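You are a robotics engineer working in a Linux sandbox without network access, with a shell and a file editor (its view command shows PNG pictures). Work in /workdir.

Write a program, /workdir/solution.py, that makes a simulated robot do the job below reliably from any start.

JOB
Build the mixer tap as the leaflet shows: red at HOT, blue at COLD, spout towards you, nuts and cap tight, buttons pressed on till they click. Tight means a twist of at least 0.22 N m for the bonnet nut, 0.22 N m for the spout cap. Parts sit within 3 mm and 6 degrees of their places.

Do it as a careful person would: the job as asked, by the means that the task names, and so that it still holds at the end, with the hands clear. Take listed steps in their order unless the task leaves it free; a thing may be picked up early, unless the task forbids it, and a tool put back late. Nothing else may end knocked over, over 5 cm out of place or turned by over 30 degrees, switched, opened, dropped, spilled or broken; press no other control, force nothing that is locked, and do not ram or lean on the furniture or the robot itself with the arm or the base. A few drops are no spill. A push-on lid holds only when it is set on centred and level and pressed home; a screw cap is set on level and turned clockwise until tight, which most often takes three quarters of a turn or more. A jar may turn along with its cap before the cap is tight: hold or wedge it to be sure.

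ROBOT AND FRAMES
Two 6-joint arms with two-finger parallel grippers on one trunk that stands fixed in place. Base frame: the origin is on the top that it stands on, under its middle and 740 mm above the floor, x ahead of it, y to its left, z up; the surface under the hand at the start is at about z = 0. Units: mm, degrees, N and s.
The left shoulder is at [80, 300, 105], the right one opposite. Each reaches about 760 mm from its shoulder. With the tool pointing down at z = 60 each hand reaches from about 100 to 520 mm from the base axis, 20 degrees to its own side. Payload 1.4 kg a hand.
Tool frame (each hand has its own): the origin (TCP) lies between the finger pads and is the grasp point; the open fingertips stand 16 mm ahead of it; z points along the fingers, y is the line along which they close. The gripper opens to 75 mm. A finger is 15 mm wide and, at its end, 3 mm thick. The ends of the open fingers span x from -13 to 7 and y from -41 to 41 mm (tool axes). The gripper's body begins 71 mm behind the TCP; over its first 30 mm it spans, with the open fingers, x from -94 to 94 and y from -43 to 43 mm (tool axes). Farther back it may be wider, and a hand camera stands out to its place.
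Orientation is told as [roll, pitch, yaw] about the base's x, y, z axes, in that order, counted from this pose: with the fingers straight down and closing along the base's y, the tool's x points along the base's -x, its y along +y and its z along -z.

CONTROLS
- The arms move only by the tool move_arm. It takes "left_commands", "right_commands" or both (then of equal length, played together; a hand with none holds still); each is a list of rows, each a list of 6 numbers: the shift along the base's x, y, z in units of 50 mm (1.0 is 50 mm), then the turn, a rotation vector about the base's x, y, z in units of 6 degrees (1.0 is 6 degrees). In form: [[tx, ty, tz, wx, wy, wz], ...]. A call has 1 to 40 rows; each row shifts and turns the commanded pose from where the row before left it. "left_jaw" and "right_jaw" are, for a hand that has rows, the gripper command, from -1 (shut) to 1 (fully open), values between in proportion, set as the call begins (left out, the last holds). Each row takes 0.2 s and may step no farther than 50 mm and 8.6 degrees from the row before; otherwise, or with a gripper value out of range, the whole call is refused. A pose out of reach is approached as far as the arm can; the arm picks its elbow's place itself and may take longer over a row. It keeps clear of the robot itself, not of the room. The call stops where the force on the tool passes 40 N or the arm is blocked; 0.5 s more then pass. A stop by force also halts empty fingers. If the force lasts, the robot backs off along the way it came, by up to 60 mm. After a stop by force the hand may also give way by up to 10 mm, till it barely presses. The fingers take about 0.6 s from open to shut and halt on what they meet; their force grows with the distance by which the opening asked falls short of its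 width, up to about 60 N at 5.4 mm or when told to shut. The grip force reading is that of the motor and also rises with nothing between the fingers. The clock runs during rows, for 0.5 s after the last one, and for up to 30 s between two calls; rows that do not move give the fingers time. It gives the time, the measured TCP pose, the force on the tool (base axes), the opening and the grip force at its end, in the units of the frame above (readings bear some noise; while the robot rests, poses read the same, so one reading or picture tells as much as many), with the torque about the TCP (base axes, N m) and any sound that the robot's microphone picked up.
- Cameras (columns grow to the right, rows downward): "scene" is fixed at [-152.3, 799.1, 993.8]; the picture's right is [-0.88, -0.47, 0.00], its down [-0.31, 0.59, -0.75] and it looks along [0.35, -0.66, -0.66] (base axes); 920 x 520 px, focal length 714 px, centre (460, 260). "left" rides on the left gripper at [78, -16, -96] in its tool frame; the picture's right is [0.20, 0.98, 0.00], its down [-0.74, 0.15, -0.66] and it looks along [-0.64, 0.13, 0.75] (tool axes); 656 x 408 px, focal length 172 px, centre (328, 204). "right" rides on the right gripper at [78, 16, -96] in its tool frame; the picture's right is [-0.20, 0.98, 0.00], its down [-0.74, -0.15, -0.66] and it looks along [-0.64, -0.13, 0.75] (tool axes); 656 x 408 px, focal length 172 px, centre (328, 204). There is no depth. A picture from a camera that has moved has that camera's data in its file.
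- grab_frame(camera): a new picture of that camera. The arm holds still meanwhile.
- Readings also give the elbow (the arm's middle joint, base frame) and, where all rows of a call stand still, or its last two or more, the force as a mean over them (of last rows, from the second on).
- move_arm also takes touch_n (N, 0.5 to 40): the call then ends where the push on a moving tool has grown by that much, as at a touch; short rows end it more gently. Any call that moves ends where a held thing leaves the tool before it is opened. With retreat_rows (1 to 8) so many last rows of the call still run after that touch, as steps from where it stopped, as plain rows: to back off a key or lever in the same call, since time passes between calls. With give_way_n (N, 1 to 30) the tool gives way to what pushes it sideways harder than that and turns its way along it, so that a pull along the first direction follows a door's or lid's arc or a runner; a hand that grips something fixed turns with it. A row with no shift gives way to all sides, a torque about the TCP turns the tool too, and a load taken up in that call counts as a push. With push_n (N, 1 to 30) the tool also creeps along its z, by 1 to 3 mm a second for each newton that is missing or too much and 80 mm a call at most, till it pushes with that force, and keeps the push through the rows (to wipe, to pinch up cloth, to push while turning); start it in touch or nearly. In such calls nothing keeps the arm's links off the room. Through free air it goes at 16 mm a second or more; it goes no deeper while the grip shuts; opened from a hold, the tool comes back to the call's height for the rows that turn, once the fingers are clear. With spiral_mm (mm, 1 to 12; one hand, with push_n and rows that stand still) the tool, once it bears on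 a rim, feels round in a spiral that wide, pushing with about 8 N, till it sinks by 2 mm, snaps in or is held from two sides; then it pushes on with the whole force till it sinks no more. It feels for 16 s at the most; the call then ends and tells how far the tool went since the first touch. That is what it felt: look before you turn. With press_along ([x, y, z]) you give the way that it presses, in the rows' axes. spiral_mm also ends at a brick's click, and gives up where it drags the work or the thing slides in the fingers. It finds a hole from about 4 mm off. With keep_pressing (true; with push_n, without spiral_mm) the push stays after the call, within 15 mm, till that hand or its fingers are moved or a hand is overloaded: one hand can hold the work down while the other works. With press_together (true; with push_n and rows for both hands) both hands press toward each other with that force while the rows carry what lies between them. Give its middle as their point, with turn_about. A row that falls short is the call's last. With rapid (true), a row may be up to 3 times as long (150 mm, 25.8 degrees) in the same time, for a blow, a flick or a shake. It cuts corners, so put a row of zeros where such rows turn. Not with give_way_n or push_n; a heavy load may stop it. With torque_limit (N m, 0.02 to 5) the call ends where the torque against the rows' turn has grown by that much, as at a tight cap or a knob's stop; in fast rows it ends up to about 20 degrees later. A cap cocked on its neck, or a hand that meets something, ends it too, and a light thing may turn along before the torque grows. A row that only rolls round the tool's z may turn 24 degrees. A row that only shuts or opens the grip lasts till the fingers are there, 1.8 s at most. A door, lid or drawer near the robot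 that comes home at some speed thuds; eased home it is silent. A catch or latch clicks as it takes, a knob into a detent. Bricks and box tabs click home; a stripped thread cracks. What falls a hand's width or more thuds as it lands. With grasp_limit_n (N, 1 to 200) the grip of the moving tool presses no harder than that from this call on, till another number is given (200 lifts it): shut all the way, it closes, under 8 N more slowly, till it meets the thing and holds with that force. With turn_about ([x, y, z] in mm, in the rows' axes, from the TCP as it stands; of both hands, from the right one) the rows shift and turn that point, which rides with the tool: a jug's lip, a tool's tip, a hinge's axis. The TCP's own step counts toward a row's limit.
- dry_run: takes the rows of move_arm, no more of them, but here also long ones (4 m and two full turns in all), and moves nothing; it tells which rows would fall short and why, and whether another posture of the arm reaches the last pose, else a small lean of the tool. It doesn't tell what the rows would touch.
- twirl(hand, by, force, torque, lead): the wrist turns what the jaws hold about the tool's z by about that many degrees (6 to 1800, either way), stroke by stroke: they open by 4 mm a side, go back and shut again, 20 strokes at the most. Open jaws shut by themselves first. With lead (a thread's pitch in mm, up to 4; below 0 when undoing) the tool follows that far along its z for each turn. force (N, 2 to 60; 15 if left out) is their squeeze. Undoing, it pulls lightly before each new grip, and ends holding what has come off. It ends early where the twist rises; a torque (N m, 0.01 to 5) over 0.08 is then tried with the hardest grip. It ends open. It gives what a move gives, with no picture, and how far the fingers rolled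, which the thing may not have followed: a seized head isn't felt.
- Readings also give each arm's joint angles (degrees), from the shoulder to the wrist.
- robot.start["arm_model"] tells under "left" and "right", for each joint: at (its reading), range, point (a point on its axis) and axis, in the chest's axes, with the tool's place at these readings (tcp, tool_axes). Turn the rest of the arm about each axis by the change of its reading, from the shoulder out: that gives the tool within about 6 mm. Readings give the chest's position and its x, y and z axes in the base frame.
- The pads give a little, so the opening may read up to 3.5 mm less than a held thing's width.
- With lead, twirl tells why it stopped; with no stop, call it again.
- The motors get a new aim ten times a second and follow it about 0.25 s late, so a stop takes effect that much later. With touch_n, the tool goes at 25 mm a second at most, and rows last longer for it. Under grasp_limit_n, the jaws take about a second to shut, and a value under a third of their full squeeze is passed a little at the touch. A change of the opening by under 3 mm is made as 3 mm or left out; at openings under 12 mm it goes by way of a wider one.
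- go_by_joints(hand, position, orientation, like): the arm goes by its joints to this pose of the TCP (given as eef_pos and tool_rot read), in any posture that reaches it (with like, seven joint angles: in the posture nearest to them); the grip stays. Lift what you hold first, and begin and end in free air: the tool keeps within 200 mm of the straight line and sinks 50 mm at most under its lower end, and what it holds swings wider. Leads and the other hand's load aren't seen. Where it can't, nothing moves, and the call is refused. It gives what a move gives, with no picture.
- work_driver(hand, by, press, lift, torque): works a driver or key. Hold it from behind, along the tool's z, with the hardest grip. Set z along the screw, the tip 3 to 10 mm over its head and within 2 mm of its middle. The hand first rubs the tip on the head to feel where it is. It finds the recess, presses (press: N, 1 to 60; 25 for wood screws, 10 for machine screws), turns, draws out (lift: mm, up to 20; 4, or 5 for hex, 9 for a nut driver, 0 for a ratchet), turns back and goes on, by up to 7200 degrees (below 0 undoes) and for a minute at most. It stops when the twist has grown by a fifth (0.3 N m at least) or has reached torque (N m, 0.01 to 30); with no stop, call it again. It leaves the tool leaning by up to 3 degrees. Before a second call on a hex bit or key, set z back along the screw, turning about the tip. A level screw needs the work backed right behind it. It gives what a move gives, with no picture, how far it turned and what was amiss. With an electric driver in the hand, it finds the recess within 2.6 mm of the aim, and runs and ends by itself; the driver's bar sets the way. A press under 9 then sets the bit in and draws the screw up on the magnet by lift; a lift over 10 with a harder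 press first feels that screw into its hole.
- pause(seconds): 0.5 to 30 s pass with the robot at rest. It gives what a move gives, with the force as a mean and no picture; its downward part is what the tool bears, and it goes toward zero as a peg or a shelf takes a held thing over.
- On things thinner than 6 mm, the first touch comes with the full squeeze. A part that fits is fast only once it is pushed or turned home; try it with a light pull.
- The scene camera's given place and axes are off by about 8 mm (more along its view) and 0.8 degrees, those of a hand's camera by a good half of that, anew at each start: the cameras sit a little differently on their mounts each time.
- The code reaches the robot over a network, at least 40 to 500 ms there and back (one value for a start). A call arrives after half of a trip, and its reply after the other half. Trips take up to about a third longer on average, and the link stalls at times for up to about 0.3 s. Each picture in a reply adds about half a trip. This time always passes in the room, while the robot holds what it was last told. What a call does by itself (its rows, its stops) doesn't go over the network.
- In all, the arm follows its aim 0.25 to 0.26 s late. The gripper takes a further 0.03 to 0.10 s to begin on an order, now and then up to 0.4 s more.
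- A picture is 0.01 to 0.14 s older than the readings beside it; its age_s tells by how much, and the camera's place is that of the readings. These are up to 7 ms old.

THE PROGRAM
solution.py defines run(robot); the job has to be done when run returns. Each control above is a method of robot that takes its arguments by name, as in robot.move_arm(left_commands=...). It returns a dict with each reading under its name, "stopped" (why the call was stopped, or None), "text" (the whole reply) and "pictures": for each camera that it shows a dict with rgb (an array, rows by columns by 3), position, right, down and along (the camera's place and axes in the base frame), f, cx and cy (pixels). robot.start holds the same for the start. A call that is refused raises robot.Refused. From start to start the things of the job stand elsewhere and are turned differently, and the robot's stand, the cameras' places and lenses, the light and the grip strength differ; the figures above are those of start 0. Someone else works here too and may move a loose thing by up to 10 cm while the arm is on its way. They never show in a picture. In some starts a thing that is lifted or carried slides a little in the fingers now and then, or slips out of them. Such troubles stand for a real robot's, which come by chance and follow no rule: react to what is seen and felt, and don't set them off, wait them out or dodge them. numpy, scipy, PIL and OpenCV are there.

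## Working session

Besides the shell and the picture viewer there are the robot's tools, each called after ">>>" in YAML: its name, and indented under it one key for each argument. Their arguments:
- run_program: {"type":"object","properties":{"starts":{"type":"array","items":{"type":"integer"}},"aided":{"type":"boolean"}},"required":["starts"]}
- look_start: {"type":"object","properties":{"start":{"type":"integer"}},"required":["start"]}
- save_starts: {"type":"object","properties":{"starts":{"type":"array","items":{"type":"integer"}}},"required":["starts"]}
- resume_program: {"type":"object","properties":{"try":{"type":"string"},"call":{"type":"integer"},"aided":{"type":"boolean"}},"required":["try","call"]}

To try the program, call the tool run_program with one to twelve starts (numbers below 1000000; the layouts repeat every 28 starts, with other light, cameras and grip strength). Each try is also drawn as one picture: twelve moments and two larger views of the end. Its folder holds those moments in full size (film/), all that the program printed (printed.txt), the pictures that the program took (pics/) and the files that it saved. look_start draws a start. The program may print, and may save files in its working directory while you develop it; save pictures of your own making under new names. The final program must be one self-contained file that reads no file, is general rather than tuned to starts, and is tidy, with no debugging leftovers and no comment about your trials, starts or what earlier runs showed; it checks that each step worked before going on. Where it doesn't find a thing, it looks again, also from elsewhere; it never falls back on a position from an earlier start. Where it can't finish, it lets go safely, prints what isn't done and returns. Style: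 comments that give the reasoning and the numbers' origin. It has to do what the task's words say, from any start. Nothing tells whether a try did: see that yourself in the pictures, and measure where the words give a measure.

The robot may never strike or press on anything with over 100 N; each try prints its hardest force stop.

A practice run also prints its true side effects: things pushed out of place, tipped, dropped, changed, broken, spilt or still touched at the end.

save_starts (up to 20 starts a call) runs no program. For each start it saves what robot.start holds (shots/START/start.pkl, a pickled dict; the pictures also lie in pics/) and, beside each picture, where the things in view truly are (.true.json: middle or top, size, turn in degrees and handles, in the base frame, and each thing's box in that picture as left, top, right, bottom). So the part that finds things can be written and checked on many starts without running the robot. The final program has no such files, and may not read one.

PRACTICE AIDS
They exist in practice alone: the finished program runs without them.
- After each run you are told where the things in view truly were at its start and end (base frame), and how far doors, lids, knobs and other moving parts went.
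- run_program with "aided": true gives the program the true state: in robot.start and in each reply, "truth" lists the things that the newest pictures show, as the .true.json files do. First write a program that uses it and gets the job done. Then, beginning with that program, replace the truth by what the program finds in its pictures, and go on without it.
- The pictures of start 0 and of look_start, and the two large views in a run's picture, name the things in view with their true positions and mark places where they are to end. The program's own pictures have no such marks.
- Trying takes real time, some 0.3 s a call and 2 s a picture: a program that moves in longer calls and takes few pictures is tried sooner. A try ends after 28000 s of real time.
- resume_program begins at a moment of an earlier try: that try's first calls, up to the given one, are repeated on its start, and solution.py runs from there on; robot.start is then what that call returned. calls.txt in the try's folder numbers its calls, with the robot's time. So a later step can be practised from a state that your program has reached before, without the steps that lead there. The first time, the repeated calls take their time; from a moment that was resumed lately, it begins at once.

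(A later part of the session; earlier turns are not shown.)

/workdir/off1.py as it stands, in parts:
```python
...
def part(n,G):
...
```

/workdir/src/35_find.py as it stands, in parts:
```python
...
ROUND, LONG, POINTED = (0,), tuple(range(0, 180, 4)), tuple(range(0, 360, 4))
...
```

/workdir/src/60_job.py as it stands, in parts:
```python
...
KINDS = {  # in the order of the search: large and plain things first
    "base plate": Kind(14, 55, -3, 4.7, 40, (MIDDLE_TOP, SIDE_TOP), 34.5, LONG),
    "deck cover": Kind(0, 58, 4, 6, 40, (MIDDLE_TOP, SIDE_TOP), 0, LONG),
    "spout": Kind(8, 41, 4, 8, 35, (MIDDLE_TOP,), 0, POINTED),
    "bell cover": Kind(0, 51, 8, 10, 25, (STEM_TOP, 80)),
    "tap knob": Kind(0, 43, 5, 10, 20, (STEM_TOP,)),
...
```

```bash
cd /workdir; cp -r src src_v7; cat hook.py; cat st.py; cat fs.py; cat t21.py; cat src/25_parts.py | sed -n 1,130p
```

```text
# ---- development hook (not part of the final program)
import pickle, time as _time, sys as _sys, traceback as _tb, os as _os, json as _json
F_LOG = open("log.txt", "w", buffering=1)
np.set_printoptions(suppress=True, precision=1, linewidth=200, legacy="1.25")
def log(*a): _print(*a, file=F_LOG)
_print = print
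def print(*a): log("!!", *a); _print(*a)
DEV = dict(job=None, n=0, calls=0, part=None, t0=_time.time(), start=None)
_os.makedirs("ov", exist_ok=True)
def _who():
    f = _sys._getframe(2); names = []
    while f and len(names) < 2:
        if f.f_code.co_name not in ("send", "follow", "call", "_w", "go", "<lambda>", "watch", "_f", "confirm", "rise"): names.append(f.f_code.co_name)
        f = f.f_back
    return "/".join(names[::-1])
def _rel(p):
    j = DEV["job"]
    return (p - j.body.p) @ j.body.R if j and j.body.p is not None else p
def _tilt(R): return np.array([R[0, 2], R[1, 2]]) / RAD
_call, _look, _plan, _init, _do, _run, _cand, _survey = Arm.call, Arm.look, Job.plan, Job.__init__, Job.do, run, Search.candidates, Job.survey
def call(self, control, **k):
    DEV["calls"] += 1
    r = _call(self, control, **k)
    extra = [l.split("; the commanded")[0].replace("the force on the tool changed by as much as was asked", "TOUCH") for l in r["text"].split("\n") if not l.startswith(("left_", "right_", "t:", "chest", "right joints", "left joints", "stops so far"))]
    o = {a: (round(b, 2) if isinstance(b, float) else b) for a, b in k.items() if "commands" not in a}
    log(f"  {r['t']:.0f} #{DEV['calls']} {self.name[0]} {_who()} {len(k.get(self.name + '_commands', []))}", o or "", "tcp", _rel(self.p), *([f"yaw {heading(self.R):.0f}"] if control == "twirl" else []), "F", self.force, f"w {self.opening} g {self.finger_force}", *(["foot", _rel(self.load.pose()[0])] if self.load else []), *[e[:330] for e in extra])
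    return r
def look(self):
    DEV["calls"] += 1
    v = _look(self); DEV["n"] += 1; v.number = DEV["n"]; t = self.load or DEV["part"]
    weak = {x.name: round(x.support, 2) for x, m in v.sight.items() if x.support < .4 and len(m) > 20 and np.linalg.norm(x.pose()[0] - v.eye) < 300}
    log(f"  LOOK {DEV['n']} {_who()}", *([t.name, "sup", t.support and round(t.support, 2), "at", _rel(t.pose()[0]), "tilt", _tilt(t.pose()[1]), "hd", round(heading(t.pose()[1]), 1), f"sw {t.swell * t.shape.size:.2f}"] + (["inhand", t.p, round(np.arctan2(t.R[0, 2], -t.R[2, 2]) / RAD, 1)] if t.hand else []) if t is not None and t.p is not None else []), weak or "")
    pickle.dump(dict(rgb=v.rgb, eye=v.eye, axes=v.axes, focal=v.focal, centre=v.centre, q=v.q, tool=(self.p, self.R), opening=v.opening, hand=self.name,
                     things=[(x.name, *x.pose(), x.hand is not None, v.sight.get(x), x.support, x.swell) for x in self.scene.known()]), open(f"ov/{DEV['n']}.pkl", "wb"))
    return v
def plan(self, arm, part, *a, **k):
    t = _time.time(); r = _plan(self, arm, part, *a, **k)
    log("  PLAN", arm.name, part.name, part.p, "->", a[1], r and f"cost {r.cost:.0f} tips {r.take.handle.tips} take {r.take.yaw} {r.take.lean} put {r.put.yaw} {r.put.lean} tilt {r.tilt:.0f}", f"{_time.time() - t:.1f}s"); return r
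def cand(self, shape, z, *a):
    r = _cand(self, shape, z, *a)
    log("  CAND", [k for k, s in SHAPES.items() if s is shape], z, len(self.views), [(round(float(c[0]), 2), round(float(c[1]), 2), c[2][:2].round().tolist()) for c in r[:3]]); return r
_build = Job.build
def build(self):
    try: return _build(self)
    except Exception: log(_tb.format_exc()); raise
Job.build = build
def init(self, robot):
    _init(self, robot); DEV["job"] = self; DEV["start"] = robot.start
_TK = ("p", "R", "swell", "loose", "firm", "last_place", "sought"); _AK = ("errors", "last_seen", "order", "in_step", "bias", "reply", "q", "read", "wall")
def _save(j, k):
    pickle.dump(dict(start=DEV["start"], cov=j.scene.cov, ground=j.ground, props=[(n, t.p, t.R) for t in j.scene.props for n in [next(a for a, b in PROPS.items() if b is t.shape)]], k=k, calls=DEV["calls"], things=[{a: getattr(t, a) for a in _TK} for t in j.scene.things],
                     arms=[{a: getattr(h, a) for a in _AK} for h in (j.right, j.left)]), open(f"state{k}.pkl", "wb"))
_take = Job.take
def take(self, arm, part, hold):
    DEV["width"] = hold.handle.width; return _take(self, arm, part, hold)
Job.take = take
def _restore(robot, path):
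    s = pickle.load(open(path, "rb"))
    class R: start = s["start"]
    j = Job(R); j.steps = list(LEAFLET[s["k"]:]) if isinstance(s["k"], int) else j.steps; j.scene.cov, j.ground = s["cov"], s["ground"]; DEV["calls"] = s["calls"]
    for t, d in zip(j.scene.things, s["things"]): t.__dict__.update(d)
    j.scene.props = [Thing('prop', PROPS[n], p, R) for n, p, R in s.get('props', [])]
    for h, d in zip((j.right, j.left), s["arms"]): h.__dict__.update(d); h.robot = robot; h.note(h.reply)
    return j, s["k"]
def _steps(j, a, b):
    for name, post, home in LEAFLET[a:b]: j.do(min((p for p in j.parts if p.name == name and p.loose), key=j.covered), post, home)
def do(self, part, post, home):
    k = LEAFLET.index((part.name, post, home)); _save(self, k)
    DEV["part"] = part; log(f"== {part.name} {post} step {k} call {DEV['calls']} real {_time.time() - DEV['t0']:.0f}s"); return _do(self, part, post, home)
_fallen, _travel, _seek = Search.fallen, Job.travel, Job.seek
def fallen(self, shape, attitudes, near, within, heights):
    j, part = DEV["job"], DEV["seeking"]
    DEV["seeks"] = DEV.get("seeks", 0) + 1; _save(j, f"_seek{DEV['seeks']}"); log("  SEEK", DEV["seeks"], part.name, near, within, [v.number for v in self.views])
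    pickle.dump(dict(part=j.parts.index(part), near=near, within=within, views=[(v.number, np.packbits(v.clear > .5)) for v in self.views]), open(f"seek{DEV['seeks']}.pkl", "wb"))
    t = _time.time(); r = _fallen(self, shape, attitudes, near, within, heights)
    log("  FALLEN", len(self.views), round(float(r[0]), 2), *([r[1], "axis", r[2][:, 2].round(2).tolist(), "hd", round(heading(upright(r[2])))] if r[1] is not None else []), f"{_time.time() - t:.0f}s"); return r
def seek(self, part):
    DEV["seeking"] = part; return _seek(self, part)
DROP = _json.load(open("/workdir/drop.json")) if _os.path.exists("/workdir/drop.json") else {}
_rng = np.random.default_rng(int(_os.getcwd().split("start")[-1]) if "start" in _os.getcwd() else 0)
def travel(self, arm, p, R, opening=None):
    part = arm.load
    if part and getattr(part, "drops", 0) < 1 and _rng.random() < DROP.get(part.name, DROP.get("all", 0)):
        part.drops = 1; self.park(self.left if arm is self.right else self.right)
        poses = arm.route(p, R, self.obstacles(), opening); k = max(1, int(len(poses) * _rng.uniform(.2, .85)))
        arm.go(poses[:k]); log("  DROP", part.name, part.pose()[0])
        arm.follow(poses[k:k + 2], opening=min(75, arm.gripped + 7))
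        arm.load = None; part.lose(); arm.lose_step(); raise Trouble(f"the {part.name} was dropped on purpose")
    return _travel(self, arm, p, R, opening)
Search.fallen, Job.travel, Job.seek = fallen, travel, seek
_allowed = Arm.allowed
def allowed(self, poses, skip=()):
    real = self.robot
    class Spy:
        Refused = real.Refused
        def dry_run(s, **k):
            DEV["dry"] = DEV.get("dry", 0) + 1; DEV["calls"] += 1; r = real.dry_run(**k)
            if "every row" not in r["text"]: log("  DRY", DEV["dry"], len(skip), poses[-1][0], r["text"][:260])
            return r
    self.robot = Spy()
    try: return _allowed(self, poses, skip)
    finally: self.robot = real
Arm.allowed = allowed
_sa = Job.spout_angle
def spout_angle(self):
    r = _sa(self); log("  SPOUT", round(r, 1)); return r
Job.spout_angle = spout_angle
Arm.call, Arm.look, Job.plan, Job.__init__, Job.do, Search.candidates = call, look, plan, init, do, cand
def _probe(j, part):
    arm = j.right; part.R = np.eye(3); hold = Hold(usual_handle(part), 45, 0); j.approach(arm, part, hold)
    g = Grasp(arm, part, part.p, part.R, hold, j.obstacles(part), 20); arm.settle(*g.pose(SCREWED[part.name]), within=0.8)
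    arm.send([], rest=6, opening=0, grasp_limit_n=200); p, R = arm.order; h0 = heading(arm.R); out = []
    for k in range(1, 6):
        arm.send([(p, turn(-k * 0.75 * UP) @ R)], rest=3); out.append((round(heading(arm.R) - h0, 1), arm.reply["right_ft_torque"][2]))
    log("PROBE", out); arm.send([], rest=5, opening=60); j.withdraw(arm, part); j.park(arm)
def run(robot):
    try:
        if "arm_model" in robot.start and robot.start.get("t", 0) < 1:
            _run(robot)
            if DROP.get("probe") and not DEV["job"].steps: _probe(DEV["job"], DEV["job"].parts[-1])
        else:
            c = _json.load(open("/workdir/resume.json")); j, k = _restore(robot, f"/workdir/runs/{c['run']}/state{c['k']}.pkl")
            exec(c.get('before', ''), globals(), dict(j=j))
            _steps(j, k, c.get('to', len(LEAFLET)))
            exec(c.get('after', ''), globals(), dict(j=j))
            j.finish() if 'to' not in c else j.park(j.right)
    except Exception: log(_tb.format_exc())
    j = DEV["job"]
    if j.ground is not None: cv2.imwrite("ground.png", np.clip(relief(j.standing(), j.ground) * 2, 0, 255).astype(np.uint8)[::-1, ::-1])
    log("END", f"real {_time.time() - DEV['t0']:.0f}s", [(t.name, _rel(t.pose()[0])) for t in j.parts if t.p is not None])
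from dev import *
def restore(run,k):
    s=pickle.load(open(f'/workdir/runs/{run}/state{k}.pkl','rb'))
    class R:
        start=s['start']; Refused=KeyError; dry_run=staticmethod(lambda **k:dict(text=''))
    j=Job(R); j.ground=s['ground']
    if s['cov'].shape==j.scene.cov.shape: j.scene.cov=s['cov']
    for t,d in zip(j.scene.things,s['things']): t.__dict__.update(d)
    for h,d in zip((j.right,j.left),s['arms']): h.__dict__.update(d); h.note(h.reply)
    return j
_restore0=restore
def restore(run,k):
    j=_restore0(run,k); s=pickle.load(open(f'/workdir/runs/{run}/state{k}.pkl','rb'))
    j.scene.props=[Thing('prop',PROPS[n],p,R) for n,p,R in s.get('props',[])]
    return j
# fs.py run:seek ... : the fallen search on recorded seeks; draws crops with the result
from st import *
import sys,os
np.set_printoptions(suppress=True,precision=2,linewidth=220)
NEAR=[None]
def load(run,n):
    j=restore(run,f'_seek{n}'); s=pickle.load(open(f'runs/{run}/seek{n}.pkl','rb')); part=j.parts[s['part']]; views=[]
    NEAR[0]=(s['near'],s['within']) if 'near' in s else (part.last_place,130 if len(s['views'])<5 else 700)
    for k,bits in s['views']:
        d=pickle.load(open(f'runs/{run}/ov/{k}.pkl','rb')); v=view_of(d); v.hand=getattr(j,d['hand']); v.opening=0; v.clear=np.unpackbits(bits).reshape(408,656); v.number=k; views.append(v)
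    for h in (j.left,j.right): h.p=h.p+(0,0,3000)
    return j,part,views
def crop(v,shape,p,R,j,size=200):
    g=Thing('g',shape,p,R); P=g.middle(); c=v.project(P); k=size/(2*(shape.size*1.3+20)*v.focal/np.linalg.norm(P-v.eye))
    M=np.array([[-k,0,size/2+k*c[0]],[0,-k,size/2+k*c[1]]]); im=(255*(cv2.warpAffine(v.rgb,M,(size,size),flags=cv2.INTER_CUBIC)/255)**.7).astype(np.uint8)
    m=shape.edges((v.eye-p)@R); pts=m[:,:3]@R.T+p; pts=pts[~j.scene.hidden(pts,v,j.standing()+[g])]
    for q in v.project(pts)@M[:,:2].T+M[:,2]: cv2.circle(im,tuple(np.round(q*8).astype(int)),8,(0,255,0),-1,cv2.LINE_AA,3)
    return im
if __name__=='__main__':
    ims=[]
    for a in sys.argv[2:]:
        run,ns=a.split(':'); run=run if '_' in run else ('018_start' if int(run)<100 else '019_start')+run
        for n in ns.split(','):
            j,part,views=load(run,int(n)); t=time.time(); S=Search(j.scene,views)
            sc,p,R=S.fallen(part.shape,tumbles(KINDS[part.name].headings),*NEAR[0],relief(j.standing(),j.ground))
            print(run,n,part.name,len(views),round(sc,2),*([p.round(),R[:,2],round(heading(R))] if p is not None else []),f'{time.time()-t:.0f}s',flush=True)
            if p is None: continue
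            if KINDS[part.name].headings==ROUND:
                e=S.both_ends(part.shape,p,R,relief(j.standing(),j.ground)); print('      ',[(round(a,2),b.round(1),c[:,2].round(2)) for a,b,c in e]); sc,p,R=max(e,key=lambda g:g[0])
            vs=sorted(views,key=lambda v:np.linalg.norm(v.eye-p))[:3]
            for v in (vs+vs)[:3]: ims.append(crop(v,part.shape,p,R,j,175)); cv2.putText(ims[-1],f'{run[-2:]}:{n} {sc:.2f}',(2,12),0,.4,(255,255,0))
    grid(ims,9,f'v/{sys.argv[1]}.png')
from st import *
import sys
np.set_printoptions(suppress=True,precision=0,linewidth=220)
run=sys.argv[1]
for roll in (90,-90):
  out=[]
  for way in range(0,360,30):
    j=restore(run,16); part=j.spout; part.tried=[]
    R=turn(way*UP)@turn([0,-3.5,0])@turn([roll,0,0]); part.R=R; part.p=j.relay_spot(part,R)
    if part.p is None: out.append(f'{way}:nospot'); continue
    t=time.time(); res='X'
    for (R2,*lim),h in product(j.rests(part)[:5],handles(part)):
        spot=j.relay_spot(part,R2)
        if spot is None: continue
        pl=[(j.plan(a,part,h,spot,R2,15,*lim),a) for a in (j.left,j.right)]; pl=[x for x in pl if x[0]]
        if pl: p,a=min(pl,key=lambda x:x[0].cost); res=f'{a.name[0]}{p.cost:.0f}/{heading(R2):.0f}/y{p.take.yaw}l{p.take.lean}'; break
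    out.append(f'{way}:{res}')
  print(roll,*out,flush=True)


# The parts' dimensions were measured by fitting these edges to calibrated pictures.
BOARD, SIDE_TOP, MIDDLE_TOP, PITCH = F(30.6), F(74.1), F(108.9), 100.0


def strip(xs, ys, z, counts=(2, 6)):
    return [(x, y, z) for x in np.linspace(*xs, counts[0]) for y in np.linspace(*ys, counts[1])]


def body_shape():
    """The board with its three posts: HOT at +y, the front at -x."""
    shape, wide, long = Shape(), F(41.2), F(148.6)
    shape.box((-wide, wide), (-long, long), (0, BOARD))
    shape.line((wide, -long, BOARD), (wide, long, BOARD), step=10)
    shape.line((-wide, -long, 0), (-wide, long, 0), step=10)
    outer = F(13.5)
    shape.rim(outer, MIDDLE_TOP).rim(F(7.7), MIDDLE_TOP).drum(F(13.1), BOARD, MIDDLE_TOP, patch=-1)
    near, far, inner, outer = F(-40.2), F(-29.2), F(69.9), F(130.4)
    for patch, sign, colour in ((1, 1, "red"), (4, -1, "blue")):
        y = sign * PITCH
        shape.rim(F(14.6), SIDE_TOP, 0, y, patch).rim(F(9.5), SIDE_TOP, 0, y, patch)
        shape.drum(F(14.1), BOARD, SIDE_TOP, y=y, patch=patch)
        label = [(near, sign * inner, BOARD), (far, sign * inner, BOARD),
                 (far, sign * outer, BOARD), (near, sign * outer, BOARD)]
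        for a, b in zip(label, label[1:] + label[:1]):
            shape.line(a, b, patch + 1, step=4)
        shape.rim(F(4.4), BOARD, -31, sign * 139, patch + 1).rim(F(4.4), BOARD, 31, sign * 139, patch + 2)
        shape.line((-wide, sign * long, BOARD), (wide, sign * long, BOARD), patch + 2)
        shape.paint(colour, strip((-38, -32), (sign * 76, sign * 124), BOARD), 0.45)
    return shape.paint("teak", strip((-20, 30), (-55, 55), BOARD), 0.1)


def plate_shape(colour, half, top, rim, holes):
    """A strip with round ends and a hole for each post."""
    shape = Shape()
    for patch, y in enumerate((0, PITCH, -PITCH)):
        shape.rim(holes[patch > 0], top, 0, y, patch)
    for patch, sign in ((1, 1), (2, -1)):
        shape.rim(rim, top, 0, sign * (half - rim), patch, arc=(90 - 90 * sign, 270 - 90 * sign))
        shape.line((sign * rim, -PITCH, top), (sign * rim, PITCH, top))
    shape.solid(np.vstack([circle(rim, z, 0, y) for z in (0, top) for y in (half - rim, rim - half)]))
    shape.paint(colour, [(0, y, top) for y in (0, PITCH, -PITCH)], -0.3)
    shape.paint(colour, strip((-35, 35), (-110, 110), top) + [(0, 138, top), (0, -138, top)], -0.7)
    return shape.paint(colour, strip((-21, 21), (-110, 110), top, (2, 12)))


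def round_shape(colour, radius, top, rim, hole=None, mouth=None):
    """An upright cylinder whose top face has the radius rim, perhaps with a hole in it, which
    has the radius mouth underneath."""
    shape = Shape().rim(rim, top).drum(radius, 0, top - max(0, radius - rim), outline=top > 12)
    shape.rim(radius, 0)
    if hole:
        shape.rim(hole, top).rim(mouth or hole, 0)
    shape.paint(colour, circle(1, top, count=3), -0.3 if hole else 0.3)
    shape.paint(colour, circle(1.3 * radius + 3, top), -1)
    return shape.paint(colour, circle((rim + (hole or 0)) / 2, top, count=10))


def cartridge_shape(colour):
    radius, shoulder = F(9.5), F(27.6)
    shape = Shape().drum(radius, 0, shoulder).rim(radius, 0).rim(F(9.3), shoulder)
    shape.drum(F(4.7), shoulder, 65).rim(F(5.0), F(65.1))
    return shape.paint(colour, circle(7, shoulder, count=10), 1.3).paint("brass", circle(2, 65), 0.3)


def button_shape(colour):
    """A chamfered cap with a socket underneath."""
    radius, brim = F(10.0), F(9.0)
    shape = Shape().rim(radius, brim).rim(F(7.1), 12).rim(F(9.7), 0).rim(F(5.3), 0)
    shape.solid(np.vstack([circle(radius, 0), circle(radius, brim), circle(7.2, 12)]))
    return shape.paint(colour, circle(5, 12, count=10)).paint(colour, circle(15, 12), -1)


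def cap_shape():
    """Chrome with a tall chamfer; its side mirrors the table and hardly shows."""
    radius, brim, rim, top = F(20.4), F(13.0), F(17.9), F(19.1)
    shape = Shape().rim(rim, top).rim(radius, brim).rim(radius, 0).rim(F(13.7), 0)
    shape.solid(np.vstack([circle(radius, 0), circle(radius, brim), circle(rim, top)]))
    return shape.paint("pale", circle(9, top, count=10), 1.3).paint("pale", circle(29, top), -1)


def spout_shape():
    """The hub stands at the origin; the tube runs along -x, where it is to point."""
    top, radius, tube, reach = F(32.6), F(20.4), F(8.9), F(-152.4)
    shape = Shape().rim(radius, top).rim(F(14.2), top).drum(radius, 0, top).rim(F(20.0), 0).rim(F(14.2), 0)
    path = [(-22, 0, F(17.4)), (-70, 0, F(31.8)), (-120, 0, F(51.5)), (-145, 0, F(53.7))]
    for a, b, patch in zip(path, path[1:], (0, 1, 2)):
        shape.rod(a, b, tube, patch=patch)
    shape.drum(F(11.1), 28, 41, x=reach, patch=2).rim(F(11.3), F(39.7), x=reach, patch=2, arc=(80, 280))
    core = np.vstack([np.linspace(a, b, 3, endpoint=False) for a, b in zip(path, path[1:])])[1:]
    beside = [point + 22 * np.roll(side, 1) for point in core[1::3] for side in circle(1, 0, count=8)]
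    shape.flesh = Shape().paint("pale", core, 0.7).paint("pale", beside, -0.5).paint(
        "pale", circle(15, top / 2, count=4), 0.3).skin
    shape.paint("pale", [(-50, 0, 33), (-95, 0, 48), (-125, 0, 60), (-140, 0, 60)], 0.4)
    shape.paint("teak", strip((-120, -35), (-20, 20), -2, (6, 2)), 0.4)  # its cradle
    shape.paint("pale", circle(4, top, count=4), -0.5)
    return shape.paint("pale", circle(17, top, count=8), 0.5)


SHAPES = {
    "body": body_shape(),
    "base plate": plate_shape("dark", F(127.6), 5, F(27.2), (F(14.0), F(15.1))),
    "deck cover": plate_shape("pale", F(128.6), 16, F(28.0), (F(14.1), F(15.0))),
    "valve seat": round_shape("dark", F(9.2), 10, F(9.4), F(4.0)),
    "hot cartridge": cartridge_shape("red"),
    "cold cartridge": cartridge_shape("blue"),
    "bonnet nut": round_shape("brass", F(19.3), 14, F(18.5), F(5.8), F(14.8)),
    "bell cover": round_shape("pale", F(26.0), 33, F(21.1), F(7.4), F(21.0)),
    "tap knob": round_shape("white", F(20.7), 24, F(19.5), F(5.7)),
    "hot button": button_shape("red"),
    "cold button": button_shape("blue"),
    "diverter": round_shape("brass", F(7.5), 29, F(6.9)),
    "bearing ring": round_shape("dark", F(20.4), 8, F(20.6), F(14.0)),
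    "spout": spout_shape(),
    "spout cap": cap_shape(),
}

# What some parts are laid out on, in the part's frame; it stays behind as an obstacle.
PROPS = {
    "base plate": Shape().box((-21, 21), (-58, 58), (-14, 0)),
    "spout": Shape().box((-172, 23), (-22, 22), (-8, 0)).box((-170, -136), (-19, 19), (0, 28)),
    **dict.fromkeys(("hot cartridge", "cold cartridge", "diverter"), Shape().drum(30, -6, 11)),
}
```

```bash
cd /workdir; cat feas.py; cat dev.py | head -80; ls runs/025_start175 | head -60; df -h . | tail -1
```

```text
# planning-only run of the whole job with an ideal arm: feas.py RUN [seed] ; seed>0 shakes the calibration and moves parts
from st import *
import sys,io,contextlib
np.set_printoptions(suppress=True,precision=0,linewidth=220)
NOTE=[]; J=[None]
def follow(self,poses,rest=2,opening=None,**o):
    j=J[0]
    if opening is not None: self.opening=opening
    for p,R in poses:
        q=self.joints_for(p,R,-2)
        if q is None: raise Trouble(f'cannot reach {p.round()}')
    if 'touch_n' not in o and len(poses)>6:
        ob=relief([t for t in j.standing() if t.loose or self.load is None or True],j.ground)
        for p,R in poses[3:-3]:
            pts=hand_cloud(self.side,round(self.opening))@R.T+p
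            if (under(ob,pts)-pts[:,2]).max()>2: NOTE.append(f'HIT{p.round()}'); break
    self.q=q; self.p,self.R=poses[-1]
def send(self,poses,rest=2,opening=None,**o):
    assert not poses
    if 'push_n' in o: self.clicks+=1
    if opening is not None: self.opening=opening if opening or o.get('grasp_limit_n',0)<20 else J[0].wanted-1.5
Arm.follow=Arm.go=follow; Arm.send=send; Arm.look=lambda s:None; Arm.allowed=lambda *a:True
Job.confirm=lambda *a:None; Job.stroke=lambda *a,**k:True
_take,_relay,_set=Job.take,Job.relay,Job.set_down
def take(self,arm,part,hold):
    self.wanted=hold.handle.width; NOTE.append(f'{arm.name[0]}{hold.lean}'+('T' if hold.handle.tips[:2].any() else '')+('' if part is CUR[0] else '('+part.name+')')); return _take(self,arm,part,hold)
CUR=[None]
def lose(self): self.kept=self.pose(); self.last_place=self.kept[0]; self.p=None; self.loose=True
def seek(self,part): part.p,part.R=part.kept; NOTE.append(f'S{slant(part.R):.0f}')
Thing.lose,Job.seek=lose,seek
def set_down(self,arm,p,R,*a,**k):
    part=arm.load; g=gap(part.shape,p,R,relief(self.standing(),self.ground))
    if g<-1: NOTE.append(f'OVERLAP{g:.0f}')
    return _set(self,arm,p,R,*a,**k)
Job.take,Job.set_down=take,set_down
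def prepare(run,k,seed):
    j=J[0]=restore(run,k); rng=np.random.default_rng(seed)
    if not np.isfinite(j.right.wall): j.right.wall=YS[np.argmax(j.ground[np.searchsorted(XS,300)]<800)]
    for t in j.parts: t.tried=[]
    if not j.scene.props: j.scene.props=[Thing("prop",PROPS[p.name],p.p,p.R) for p in j.standing() if p.name in PROPS]
    if seed:
        for h in (j.left,j.right): h.errors=rng.normal(size=len(h.SPREAD))*h.SPREAD*0.9; h.locate()
    return j,rng
def shove(j,part,rng):
    h=cv2.dilate(relief(j.standing(part),j.ground),disc(6))
    for _ in range(300):
        p=(part.p+np.r_[rng.uniform(-100,100,2),0])*(1,1,0)
        if 30<np.linalg.norm(p-part.p)<100 and gap(part.shape,p,part.R,h)>-.5 and p[0]>120 and min(np.hypot(p[0]-60,abs(p[1])-300),999)>100: part.p=p; return
def job(run,seed=0,shoves=0.0):
    j,rng=prepare(run,0,seed); out=[]; t=time.time()
    if any(p.p is None for p in j.parts): return 'missing '+str([p.name for p in j.parts if p.p is None])
    for name,post,home in LEAFLET:
        part=min((p for p in j.parts if p.name==name and p.loose),key=j.covered); NOTE.clear()
        if rng.random()<shoves and name not in PROPS: shove(j,part,rng); NOTE.append('~')
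        at=part.p.round()[:2]; CUR[0]=part
        try:
            f=io.StringIO()
            with contextlib.redirect_stdout(f): j.mount(part,post,home)
        except Trouble as e:
            NOTE.append(f'<<{name} {at} {e}>>'); part.loose=False; j.left.load=j.right.load=None
            j.scene.put(part,j.body.p+j.body.R@(0,post,home),j.body.R,[0]*6)
            for h in (j.left,j.right):
                pl,y,l=ROUNDS[h.name][-1]; h.p,h.R=np.array(pl,float),attitude(y,l); h.q=h.joints_for(h.p,h.R,-5)
        out.append(','.join(NOTE))
    return ' '.join(out)+f' {time.time()-t:.0f}s'
RUNS={int(r.split('start')[1])%28:os.path.basename(r) for r in sorted(glob.glob('/workdir/runs/0[1-9][0-9]_start*')) if os.path.exists(r+'/state0.pkl')} if (os:=__import__('os')) else 0
if __name__=='__main__':
    ls=[int(x) for x in sys.argv[1].split(',')] if sys.argv[1] not in('odd','even') else [k for k in sorted(RUNS) if k%2==(sys.argv[1]=='odd')]
    for l in ls: print(l,RUNS[l],job(RUNS[l],int(sys.argv[2])*(l+100) if len(sys.argv)>2 else 0,float(sys.argv[3]) if len(sys.argv)>3 else 0),flush=True)
from util import *
import glob,time
F=lambda x:x
for f in sorted(glob.glob('/workdir/src/[0-9]*.py')): exec(compile(open(f).read(),f,'exec'))
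def overlay(view,sc=2,box=None,dots=True):
    im=cv2.resize(view.rgb,None,fx=sc,fy=sc,interpolation=cv2.INTER_CUBIC); im=(255*(im/255)**0.75).astype(np.uint8)
    for th,m in view.sight.items():
        if not dots: break
        _,uv,n=Scene.drawn(th,m,view); off,tr=view.nearest_edges(uv,n,1.5)
        for (u,w),ok in zip((uv+.5)*sc-.5,(np.abs(off)<.9)&(tr>.3)):
            cv2.circle(im,(int(round(u*8)),int(round(w*8))),6,(0,255,0) if ok else (255,0,255),-1,cv2.LINE_AA,3)
    if box is not None:
        u,w,a,b=box; im=np.pad(im,((400,400),(400,400),(0,0))); u=int(np.clip(u*sc,0,656*sc))+400; w=int(np.clip(w*sc,0,408*sc))+400; im=im[w-b:w+b,u-a:u+a]
    return np.ascontiguousarray(im[::-1,::-1])
class _FH:
    lens=(np.zeros(3),np.eye(3)); q=None; opening=75
    class chain:
        inverse=staticmethod(lambda *a:(None,))
def view_of(d):
    A=d['axes']; v=View(_FH,dict(rgb=d['rgb'],f=d['focal'],cx=d['centre'][0]+.5,cy=d['centre'][1]+.5,position=d['eye'],right=A[:,0],down=A[:,1],along=A[:,2]))
    v.eye,v.axes=d['eye'],A; return v
calls.txt
film
film.png
ground.png
log.txt
ov
pics
printed.txt
seek1.pkl
seek2.pkl
seek3.pkl
seek4.pkl
seek5.pkl
seek6.pkl
seek7.pkl
seek8.pkl
seek9.pkl
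solution.py
state0.pkl
state1.pkl
state10.pkl
state11.pkl
state12.pkl
state13.pkl
state14.pkl
state15.pkl
state16.pkl
state17.pkl
state18.pkl
state2.pkl
state3.pkl
state4.pkl
state5.pkl
state6.pkl
state7.pkl
state8.pkl
state9.pkl
state_seek1.pkl
state_seek2.pkl
state_seek3.pkl
state_seek4.pkl
state_seek5.pkl
state_seek6.pkl
state_seek7.pkl
state_seek8.pkl
state_seek9.pkl
/dev/vda        252G   33G   49G  40% /
```

```bash
cd /workdir; cat src/20_shapes.py | sed -n 1,175p; grep -nE "SEEK|FALLEN|DROP|!!" runs/025_start175/log.txt | cut -c1-170
```

```text
# ---------------------------------------------------------------------------- shapes

class Solid:
    """A convex lump that hides what lies behind it and stands in the hand's way."""

    def __init__(self, corners):
        self.corners = np.array(corners, float)
        self.hull = ConvexHull(self.corners)
        self.planes = np.unique(self.hull.equations.round(4), axis=0)
        self.middle = self.corners.mean(0)
        self.radius = np.linalg.norm(self.corners - self.middle, axis=1).max()

    def surface(self, step=7):
        """Points all over the lump, about so many mm apart."""
        points = []
        for triangle in self.corners[self.hull.simplices]:
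            n = int(np.ptp(triangle, axis=0).max() / step * 1.5) + 1
            shares = [(i, j, n - i - j) for i in range(n + 1) for j in range(n + 1 - i)]
            points.append(np.array(shares) @ triangle / n)
        points = np.vstack(points)
        kept = np.unique(np.floor(points / step), axis=0, return_index=True)[1]
        return np.vstack([self.corners, points[kept]])

    def hides(self, points, eye, grow):
        """Which lines of sight pass through the lump when it is grown by so many mm each."""
        rays, aim = eye - points, self.middle - eye
        miss = aim @ aim - (rays @ aim) ** 2 / (rays * rays).sum(1)
        near = np.flatnonzero(miss < (self.radius + 3) ** 2)
        hidden = np.zeros(len(points), bool)
        if len(near):
            normals = self.planes[:, :3].T
            slope = rays[near] @ normals + 1e-9
            cut = (grow[near, None] - self.planes[:, 3] - points[near] @ normals) / slope
            enter = np.where(slope < 0, cut, 0).max(1)
            hidden[near] = np.maximum(enter, 0) < np.where(slope > 0, cut, 1).min(1)
        return hidden


def circle(radius, z, x=0.0, y=0.0, count=16, arc=(0, 360)):
    angles = (arc[0] + (arc[1] - arc[0]) * (np.arange(count) + 0.5) / count) * RAD
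    return np.c_[x + radius * np.cos(angles), y + radius * np.sin(angles), np.full(count, z)]


class Shape:
    """A thing's edges, solids and colours in its own frame, z up from its foot.

    Edges of one patch number lie close together, so that a small error of the camera's
    pose shifts them in the picture as one; patch -1 serves only for the last, fine fit."""

    def __init__(self):
        self.marks = np.zeros((0, 7))  # point, tangent and patch of each edge sample
        self.rods, self.solids, self.skin = [], [], []

    def mark(self, points, tangents, patch):
        rows = np.c_[points, np.broadcast_to(tangents, points.shape), np.full(len(points), patch)]
        self.marks = np.vstack([self.marks, rows])
        return self

    def line(self, a, b, patch=-1, step=5):
        a, b = np.array(a, float), np.array(b, float)
        length = np.linalg.norm(b - a)
        shares = np.linspace(0, 1, max(3, round(length / step)) + 2)[1:-1, None]
        return self.mark(a + (b - a) * shares, (b - a) / length, patch)

    def rim(self, radius, z, x=0.0, y=0.0, patch=0, arc=(0, 360)):
        count = max(4, round((6 + 1.5 * round(radius)) * (arc[1] - arc[0]) / 360))
        points = circle(radius, z, x, y, count, arc)
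        return self.mark(points, np.cross(UP, points - (x, y, z)) / radius, patch)

    def rod(self, a, b, radius, end_radius=None, patch=0, outline=True):
        """A cylinder or cone; where its outline lies depends on the eye."""
        a, b = np.array(a, float), np.array(b, float)
        end_radius = end_radius or radius
        if outline:
            self.rods.append((a, b, radius, end_radius, patch))
        ring = circle(1, 0) @ aligning(UP, b - a).T
        return self.solid(np.vstack([a + radius * ring, b + end_radius * ring]))

    def drum(self, radius, foot, top, top_radius=None, x=0.0, y=0.0, patch=0, outline=True):
        return self.rod((x, y, foot), (x, y, top), radius, top_radius, patch, outline)

    def solid(self, corners):
        self.solids.append(Solid(corners))
        return self

    def box(self, xs, ys, zs):
        return self.solid([(x, y, z) for x in xs for y in ys for z in zs])

    def paint(self, colour, points, weight=1.0):
        """These points have that colour; with a weight below zero, they have not."""
        self.skin += [(colour, np.array(point, float), weight / len(points)) for point in points]
        return self

    @cached_property
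    def flesh(self):
        """Its colours however it lies; a round thing has those of its top all the way down."""
        levels = (1, 0.65, 0.3) if self.round else (1,)
        return [(colour, point * (1, 1, level), weight / len(levels))
                for colour, point, weight in self.skin for level in levels]

    @cached_property
    def middle(self):
        return self.marks[:, :3].mean(0)

    @cached_property
    def size(self):
        return np.linalg.norm(self.marks[:, :3] - self.middle, axis=1).mean()

    @cached_property
    def round(self):
        return self.size < 32  # all but the plates and the spout

    @cached_property
    def cloud(self):
        return np.vstack([solid.surface(7 if solid.radius < 80 else 12) for solid in self.solids])

    @cached_property
    def top(self):
        return self.cloud[:, 2].max()

    def lowest(self, R):
        return (self.cloud @ R[2]).min()

    def summit(self, p, R):
        """The height that it reaches round its own axis when it has the pose p, R."""
        return p[2] + (self.cloud[np.linalg.norm(self.cloud[:, :2], axis=1) < 35] @ R[2]).max()

    def edges(self, eye):
        """The edge samples as seen from a point of the thing's frame, hidden ones too."""
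        found = [self.marks]
        for a, b, radius, end_radius, patch in self.rods:
            length = np.linalg.norm(b - a)
            axis = (b - a) / length
            level = (eye - a) @ axis
            out = eye - a - level * axis
            gap = np.linalg.norm(out) + 1e-6
            cos = np.clip((radius + (end_radius - radius) * level / length) / gap, -1, 1)
            shares = np.linspace(0, 1, max(2, round(length / 4)) + 2)[1:-1, None]
            for sin in np.sqrt(1 - cos * cos) * np.array([-1, 1]):
                side = (cos * out + sin * np.cross(axis, out)) / gap
                along = b - a + (end_radius - radius) * side
                steady = np.r_[along / np.linalg.norm(along), patch]
                found.append(np.c_[a + radius * side + shares * along,
                                   np.tile(steady, (len(shares), 1))])
        return np.vstack(found)


@lru_cache(None)
def hand_shape(side, opening):
    """The gripper in its tool frame, measured in its own camera's pictures.

    Each finger is a wedge on a bar, with a straight side towards the camera. The two differ a
    little, and the left gripper is the mirror image of the right one."""
    shape = Shape()
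    for sign, (back_low, back_high), shoulder in ((-1, (-11.6, -46.9), (5.1, 24.0, -67.0)),
                                                  (1, (-15.1, -39.4), (7.0, 25.1, -59.0))):
        def at(x, out, z):
            return x, side * sign * (opening / 2 + out), z
        ridge = [at(7.5, 1.4, 15), at(7.2, 6.7, -13.2), at(6.1, 23.0, -49.1), at(*shoulder)]
        for a, b in zip(ridge, ridge[1:]):
            shape.line(a, b, patch=0 if sign < 0 else 1, step=3)
        shape.line(at(5.7, 0.3, 15.5), at(5.7, 2.3, 15.5), patch=0 if sign < 0 else 1)
        shape.line(at(back_low, 0, 8), at(back_high, 0, -40), patch=0 if sign < 0 else 1)
        back = [at(back_low, 0, 8), at(back_high, 0, -40), at(back_high, 8, -40)]
        tip = [at(x, out, 15.5) for x in (-7, 6.5) for out in (0, 2)]
        shape.solid(tip + back[:1] + ridge[:2] + [at(7, 0, -13), at(-27, 0, -13), at(-27, 4, -13)])
        shape.solid(ridge[1:] + back[1:] + [at(7, 0, -13), at(-27, 0, -13), at(-27, 4, -13),
                                            at(7, 0, -68), at(-70, 0, -68), at(-70, 20, -68)])
        shape.solid([at(x, out, z) for x in (-96, -50) for out in (0, 25) for z in (-54, -70)])
    return shape.box((-94, 8), (-46, 46), (-200, -69))
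127:  DROP valve seat [ 167.4 -113.1   51.3]
129:!! Trouble: the valve seat was dropped on purpose.
136:  SEEK 1 valve seat [ 195.5 -108.7   51.8] 130 [42, 43, 44]
137:  FALLEN 3 0.69 [ 161.  -123.3    9.8] axis [-0.55, -0.83, -0.02] hd 124 12s
144:  SEEK 2 valve seat [ 161.  -123.3    9.8] 50 [42, 43, 44, 45, 46, 47]
145:  FALLEN 6 0.69 [ 161.  -123.4    9.9] axis [-0.55, -0.84, -0.01] hd 133 23s
170:  SEEK 3 valve seat [241.6   4.5  -0. ] 130 [53, 54, 55]
171:  FALLEN 3 0.76 [241.6   4.9   0. ] axis [0.0, 0.0, 1.0] hd 0 17s
204:  DROP valve seat [ 251.7 -137.9   55.1]
206:!! Trouble: the valve seat was dropped on purpose.
213:  SEEK 4 valve seat [ 269.4 -175.3  112. ] 130 [66, 67, 68]
214:  FALLEN 3 0.61 [ 263.6 -123.3   10. ] axis [0.0, 0.0, -1.0] hd -180 39s
221:  SEEK 5 valve seat [ 263.6 -123.3   10. ] 50 [66, 67, 68, 69, 70, 71]
222:  FALLEN 6 0.66 [ 263.5 -123.2    0. ] axis [-0.0, 0.0, 1.0] hd 0 19s
810:!! Trouble: the bearing ring slipped out of the fingers.
818:  SEEK 6 bearing ring [ 283.2 -212.   125.8] 130 [254, 255, 256]
819:  FALLEN 3 0.8 [ 242.4 -236.3    0. ] axis [-0.0, 0.0, 1.0] hd 0 7s
856:  DROP spout [ 455.3 -434.5   51.5]
858:!! Trouble: the spout was dropped on purpose.
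865:  SEEK 7 spout [ 424.8 -383.8   50.8] 130 [269, 270, 271]
866:  FALLEN 3 0.72 [ 458.9 -350.1   35.6] axis [-0.17, -0.04, -0.98] hd -160 32s
912:  SEEK 8 spout [283.4  39.1  37.5] 130 [277, 278, 279]
913:  FALLEN 3 0.62 [279.9  34.7   4.6] axis [0.14, 0.16, 0.98] hd 29 27s
921:  SEEK 9 spout [279.9  34.7   4.6] 50 [277, 278, 279, 280, 281, 282]
922:  FALLEN 6 0.55 [280.6  35.4   3.8] axis [0.12, 0.14, 0.98] hd 41 18s
1058:!! The tap is built.
```

```bash
cd /workdir; export OMP_NUM_THREADS=1; python3 - <<'E'
s=open('fs.py').read()
a=s.index("            if KINDS[part.name].headings==ROUND:"); b=s.index("            vs=sorted")
open('fs.py','w').write(s[:a]+s[b:])
E
sed -n 866,960p runs/025_start175/log.txt | grep -v settle | cut -c1-210; python3 fs.py a 025_start175:7,8,9
```

```text
  FALLEN 3 0.72 [ 458.9 -350.1   35.6] axis [-0.17, -0.04, -0.98] hd -160 32s
  PLAN right spout [ 458.7 -350.1   35.7] -> [ 319.3 -188.5   59.3] None 0.0s
  PLAN left spout [ 458.7 -350.1   35.7] -> [314.   16.    3.8] None 1.5s
  PLAN right spout [ 458.7 -350.1   35.7] -> [314.   16.    3.8] None 0.8s
  PLAN left spout [ 458.7 -350.1   35.7] -> [314.   16.    3.8] None 1.8s
  PLAN right spout [ 458.7 -350.1   35.7] -> [314.   16.    3.8] None 0.6s
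  PLAN left spout [ 458.7 -350.1   35.7] -> [288.   38.    3.8] None 1.9s
  PLAN right spout [ 458.7 -350.1   35.7] -> [288.   38.    3.8] None 0.6s
  PLAN left spout [ 458.7 -350.1   35.7] -> [288.   38.    3.8] None 1.8s
  PLAN right spout [ 458.7 -350.1   35.7] -> [288.   38.    3.8] None 0.6s
  PLAN left spout [ 458.7 -350.1   35.7] -> [290.   16.    3.8] None 1.5s
  PLAN right spout [ 458.7 -350.1   35.7] -> [290.   16.    3.8] None 0.6s
  PLAN left spout [ 458.7 -350.1   35.7] -> [290.   16.    3.8] None 1.7s
  PLAN right spout [ 458.7 -350.1   35.7] -> [290.   16.    3.8] None 0.6s
  PLAN left spout [ 458.7 -350.1   35.7] -> [238.   58.    3.8] None 1.4s
  PLAN right spout [ 458.7 -350.1   35.7] -> [238.   58.    3.8] None 0.6s
  PLAN left spout [ 458.7 -350.1   35.7] -> [238.   58.    3.8] None 1.8s
  PLAN right spout [ 458.7 -350.1   35.7] -> [238.   58.    3.8] None 0.7s
  PLAN left spout [ 458.7 -350.1   35.7] -> [222.  -72.    3.8] None 1.6s
  PLAN right spout [ 458.7 -350.1   35.7] -> [222.  -72.    3.8] None 0.6s
  PLAN left spout [ 458.7 -350.1   35.7] -> [222.  -72.    3.8] None 1.7s
  PLAN right spout [ 458.7 -350.1   35.7] -> [222.  -72.    3.8] None 0.6s
  PLAN left spout [ 458.7 -350.1   35.7] -> [282.   38.   39.2] None 1.5s
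  PLAN right spout [ 458.7 -350.1   35.7] -> [282.   38.   39.2] cost 10 tips [-60.    0.   28.8] take 180 85 put 180 85.0 tilt 0 0.1s
  1670 #820 r travel/travel 20 {'right_jaw': 0.07} tcp [  82.8 -166.1   62.9] F [-0.8 -0.2 -0.1] w 40.1 g 0.1
  LOOK 272 take/approach spout sup 0.78 at [ 139.1 -162.    35.7] tilt [-9.8 -0.7] hd -176.2 sw -0.01 {'body': 0.27, 'bell cover': 0.29, 'tap knob': 0.12}
  1672 #822 r take/approach 6  tcp [  82.3 -165.5   32.1] F [0.1 0.7 0. ] w 40.1 g 0.1
  LOOK 273 take/approach spout sup 0.8 at [ 139.1 -161.9   35.7] tilt [-10.   -0.6] hd -176.2 sw -0.01 {'body': 0.31}
  1676 #825 r take/take 5 {'grasp_limit_n': 200, 'right_jaw': -1.0} tcp [  82.9 -165.3   29. ] F [-2.1  0.4  0. ] w 18.2 g 50.0
  1678 #826 r take/take 4  tcp [  84.5 -165.3   41.3] F [-0.6 -0.5 -1.7] w 18.2 g 49.4 foot [ 140.6 -161.8   48.1]
  LOOK 274 take/take spout sup 0.79 at [ 141.  -162.3   48.4] tilt [-10.6  -0.8] hd -176.1 sw -0.19 inhand [-56.7   0.1  -5.1] 167.5 
  1684 #828 r travel/travel 26  tcp [-77.5 190.   43.5] F [-0.4  0.1 -1.2] w 18.2 g 50.0 foot [-36.8 229.1  51.5]
  LOOK 275 move_aside/set_down spout sup 0.76 at [-38.6 229.6  51.2] tilt [-6.9 -6.4] hd -135.5 sw -0.17 inhand [-56.8   0.3  -5. ] 167.8 
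  1688 #831 r set_down/touch 6 {'touch_n': 6} tcp [-77.  188.9  31.2] F [1.2 0.9 2.3] w 18.2 g 50.6 foot [-36.3 227.9  39. ]
  1690 #832 r set_down/let_go 4 {'right_jaw': -0.21} tcp [-76.9 188.9  31.5] F [ 0.2 -0.1  0.1] w 29.3 g 0.1
  1692 #833 r let_go/withdraw 6  tcp [-77.6 187.4  67.2] F [ 0.3  0.5 -0.2] w 29.3 g 0.1
  LOOK 276 move_aside/set_down spout sup 0.68 at [-35.3 227.7  37.5] tilt [-6.8 -7.9] hd -136.0 sw -0.36 
  1698 #836 r travel/park 18  tcp [ -90.5 -111.7  162.8] F [0.  0.3 0.2] w 29.3 g 0.1
  1702 #838 l travel/travel 19 {'left_jaw': 1.0} tcp [-48.3 242.8 149.9] F [-2.   1.4 -0.3] w 75.0 g 0.0
  LOOK 277 <genexpr>/view_from 
  1707 #840 l travel/travel 16 {'left_jaw': 1.0} tcp [-48.6 242.8 149.5] F [ 0.7 -1.   0.9] w 75.0 g 0.0
  LOOK 278 <genexpr>/view_from 
  1711 #842 l travel/travel 16 {'left_jaw': 1.0} tcp [-48.6 243.1 148.4] F [ 1.3 -1.9  1.1] w 75.0 g 0.0
  LOOK 279 <genexpr>/view_from 
  SEEK 8 spout [283.4  39.1  37.5] 130 [277, 278, 279]
  FALLEN 3 0.62 [279.9  34.7   4.6] axis [0.14, 0.16, 0.98] hd 29 27s
  1740 #845 l travel/park 28  tcp [-107.8  597.7  164.2] F [-0.6 -0.5 -1.2] w 75.0 g 0.1
  1746 #847 r travel/travel 26 {'right_jaw': 1.0} tcp [-103.8  178.6  105.7] F [ 0.8 -1.7  0.3] w 74.9 g 0.0
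  LOOK 280 <genexpr>/view_from 
  1751 #849 r travel/travel 16 {'right_jaw': 1.0} tcp [-102.7  177.3  105.3] F [-0.3 -0.8 -0.4] w 74.9 g 0.2
  LOOK 281 <genexpr>/view_from 
  1755 #851 r travel/travel 17 {'right_jaw': 1.0} tcp [-102.7  178.4  103.8] F [-0.2  0.5  0.3] w 74.9 g 0.1
  LOOK 282 <genexpr>/view_from {'bell cover': 0.34}
  SEEK 9 spout [279.9  34.7   4.6] 50 [277, 278, 279, 280, 281, 282]
  FALLEN 6 0.55 [280.6  35.4   3.8] axis [0.12, 0.14, 0.98] hd 41 18s
  PLAN right spout [280.4  35.1   4.5] -> [ 319.3 -188.5   59.3] cost 13 tips [0. 0. 4.] take 0 10 put 0 10.0 tilt 0 0.3s
  1778 #853 r travel/travel 14 {'right_jaw': 0.68} tcp [-37.  227.3  65.3] F [-1.2 -1.4 -0.7] w 62.9 g 0.0
  LOOK 283 take/approach spout sup 0.75 at [-38.4 223.7   4.6] tilt [7.4 8.2] hd 40.0 sw -0.20 
  1780 #855 r take/approach 6  tcp [-36.9 225.3  28.3] F [0.3 0.2 0.8] w 62.9 g 0.1
  LOOK 284 take/approach spout sup 0.7 at [-38.5 223.7   4.5] tilt [7.4 8.2] hd 40.0 sw -0.19 
  1784 #858 r take/take 5 {'grasp_limit_n': 200, 'right_jaw': -1.0} tcp [-36.6 225.1  25.4] F [-0.7 -1.9  0.7] w 40.3 g 50.1
  1785 #859 r take/take 4  tcp [-34.3 227.9  39.4] F [-0.7 -0.6 -1.9] w 40.3 g 49.9 foot [-35.6 226.1  18.5]
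  LOOK 285 take/take spout sup 0.75 at [-35.4 227.6  17.9] tilt [6.8 7.7] hd 40.6 sw -0.26 inhand [ 2.  -0.2 20.9] -10.1 
  1790 #861 r travel/travel 17  tcp [ -0.9   0.4 146.1] F [ 2.2  0.2 -0.4] w 40.3 g 50.1 foot [  0.8   0.3 125.2]
  LOOK 286 place/insert spout sup 0.6 at [ -0.6   0.4 124.9] tilt [0.3 0.1] hd 0.5 sw -0.34 inhand [ 1.5 -0.2 21.2] -10.0 
  LOOK 287 insert/align spout sup 0.54 at [  0.8   0.4 111.9] tilt [-0.2 -0.1] hd 0.3 sw -0.35 inhand [ 1.6 -0.2 21.1] -10.0 
  LOOK 288 insert/align spout sup 0.54 at [  0.6   0.3 112. ] tilt [-0.1 -0. ] hd 0.2 sw -0.34 inhand [ 1.7 -0.2 21.1] -10.0 
  LOOK 289 insert/align spout sup 0.56 at [  0.2   0.2 111.8] tilt [-0. -0.] hd 0.2 sw -0.34 inhand [ 1.7 -0.3 21.1] -10.0 
  1803 #872 r insert/touch 14 {'touch_n': 10} tcp [-2.8  0.4 80.8] F [-1.  -0.8  1. ] w 40.3 g 49.9 foot [-0.7  0.4 59.7] stopped in row 14 (right hand): TOUCH
  LOOK 290 insert/arrived spout sup 0.52 at [-0.8  0.  59.9] tilt [-0.3 -0. ] hd 0.2 sw -0.35 inhand [ 1.7 -0.3 21.1] -10.0 
  1805 #874 r place/let_go 4 {'right_jaw': 0.38} tcp [-1.8  1.  80.7] F [-1.1  0.7 -0.5] w 51.3 g 0.1
  1807 #875 r let_go/withdraw 6  tcp [ -1.6   0.5 116.9] F [ 0.2  0.2 -1.1] w 51.3 g 0.1
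  LOOK 291 mount/place spout sup 0.55 at [ 0.1  0.2 60.2] tilt [-1.6 -0.4] hd 0.4 sw -0.23 {'bearing ring': 0.38}
== bearing ring 0.0 step 17 call 876 real 1960s
  PLAN right bearing ring [ 236.6 -373.9    0.3] -> [ 319.3 -188.5   91.7] cost 12 tips [0.  0.  1.5] take 335 5 put 20 5.0 tilt 0 1.1s
  1812 #881 r travel/travel 16 {'right_jaw': 0.68} tcp [ -85.1 -185.7   32.9] F [0.1 0.  0.1] w 63.3 g 0.1
  LOOK 292 take/approach bearing ring sup 0.85 at [ -83.2 -185.2    0.3] tilt [0. 0.] hd -0.1 sw -0.13 {'bonnet nut': 0.16}
  1814 #883 r take/approach 4  tcp [ -84.5 -184.1   21.4] F [-1.2  0.4  0. ] w 63.3 g 0.0
  LOOK 293 take/approach bearing ring sup 0.82 at [ -83.2 -185.2    0.3] tilt [0. 0.] hd -0.1 sw -0.13 {'deck cover': 0.39, 'bonnet nut': 0.21, 'bell cover': 0.37}
  1819 #886 r take/take 5 {'grasp_limit_n': 40, 'right_jaw': -1.0} tcp [ -84.1 -184.7   17.6] F [-1.6  1.2  0.2] w 39.3 g 39.4
  1820 #887 r take/take 4  tcp [ -84.1 -184.7   32.8] F [-0.6 -0.5 -1.2] w 39.3 g 39.4 foot [ -83.2 -185.2   15.5]
  LOOK 294 take/take bearing ring sup 0.83 at [ -83.4 -185.4   15.5] tilt [ 0.2 -0.1] hd -0.2 sw -0.12 inhand [ 0.2 -0.3 17.1] -5.3 {'bonnet nut': 0.22, 'cold button': 0.33}
  1825 #890 r travel/travel 16  tcp [ -3.5   0.4 143.4] F [-1.2 -0.5 -0.2] w 39.3 g 39.9 foot [ -2.2   0.6 126.3]
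  LOOK 295 place/insert bearing ring sup 0.81 at [ -2.8  -0.1 126.8] tilt [0.3 0.2] hd 44.8 sw -0.15 inhand [ 0.2 -0.3 17.2] -5.3 
025_start175 7 spout 3 0.72 [ 459. -350.   36.] [-0.17 -0.04 -0.98] -176 16s
025_start175 8 spout 3 0.62 [280.  35.   5.] [0.14 0.16 0.98] 30 15s
025_start175 9 spout 6 0.55 [281.  35.   4.] [0.12 0.14 0.98] 41 16s
```

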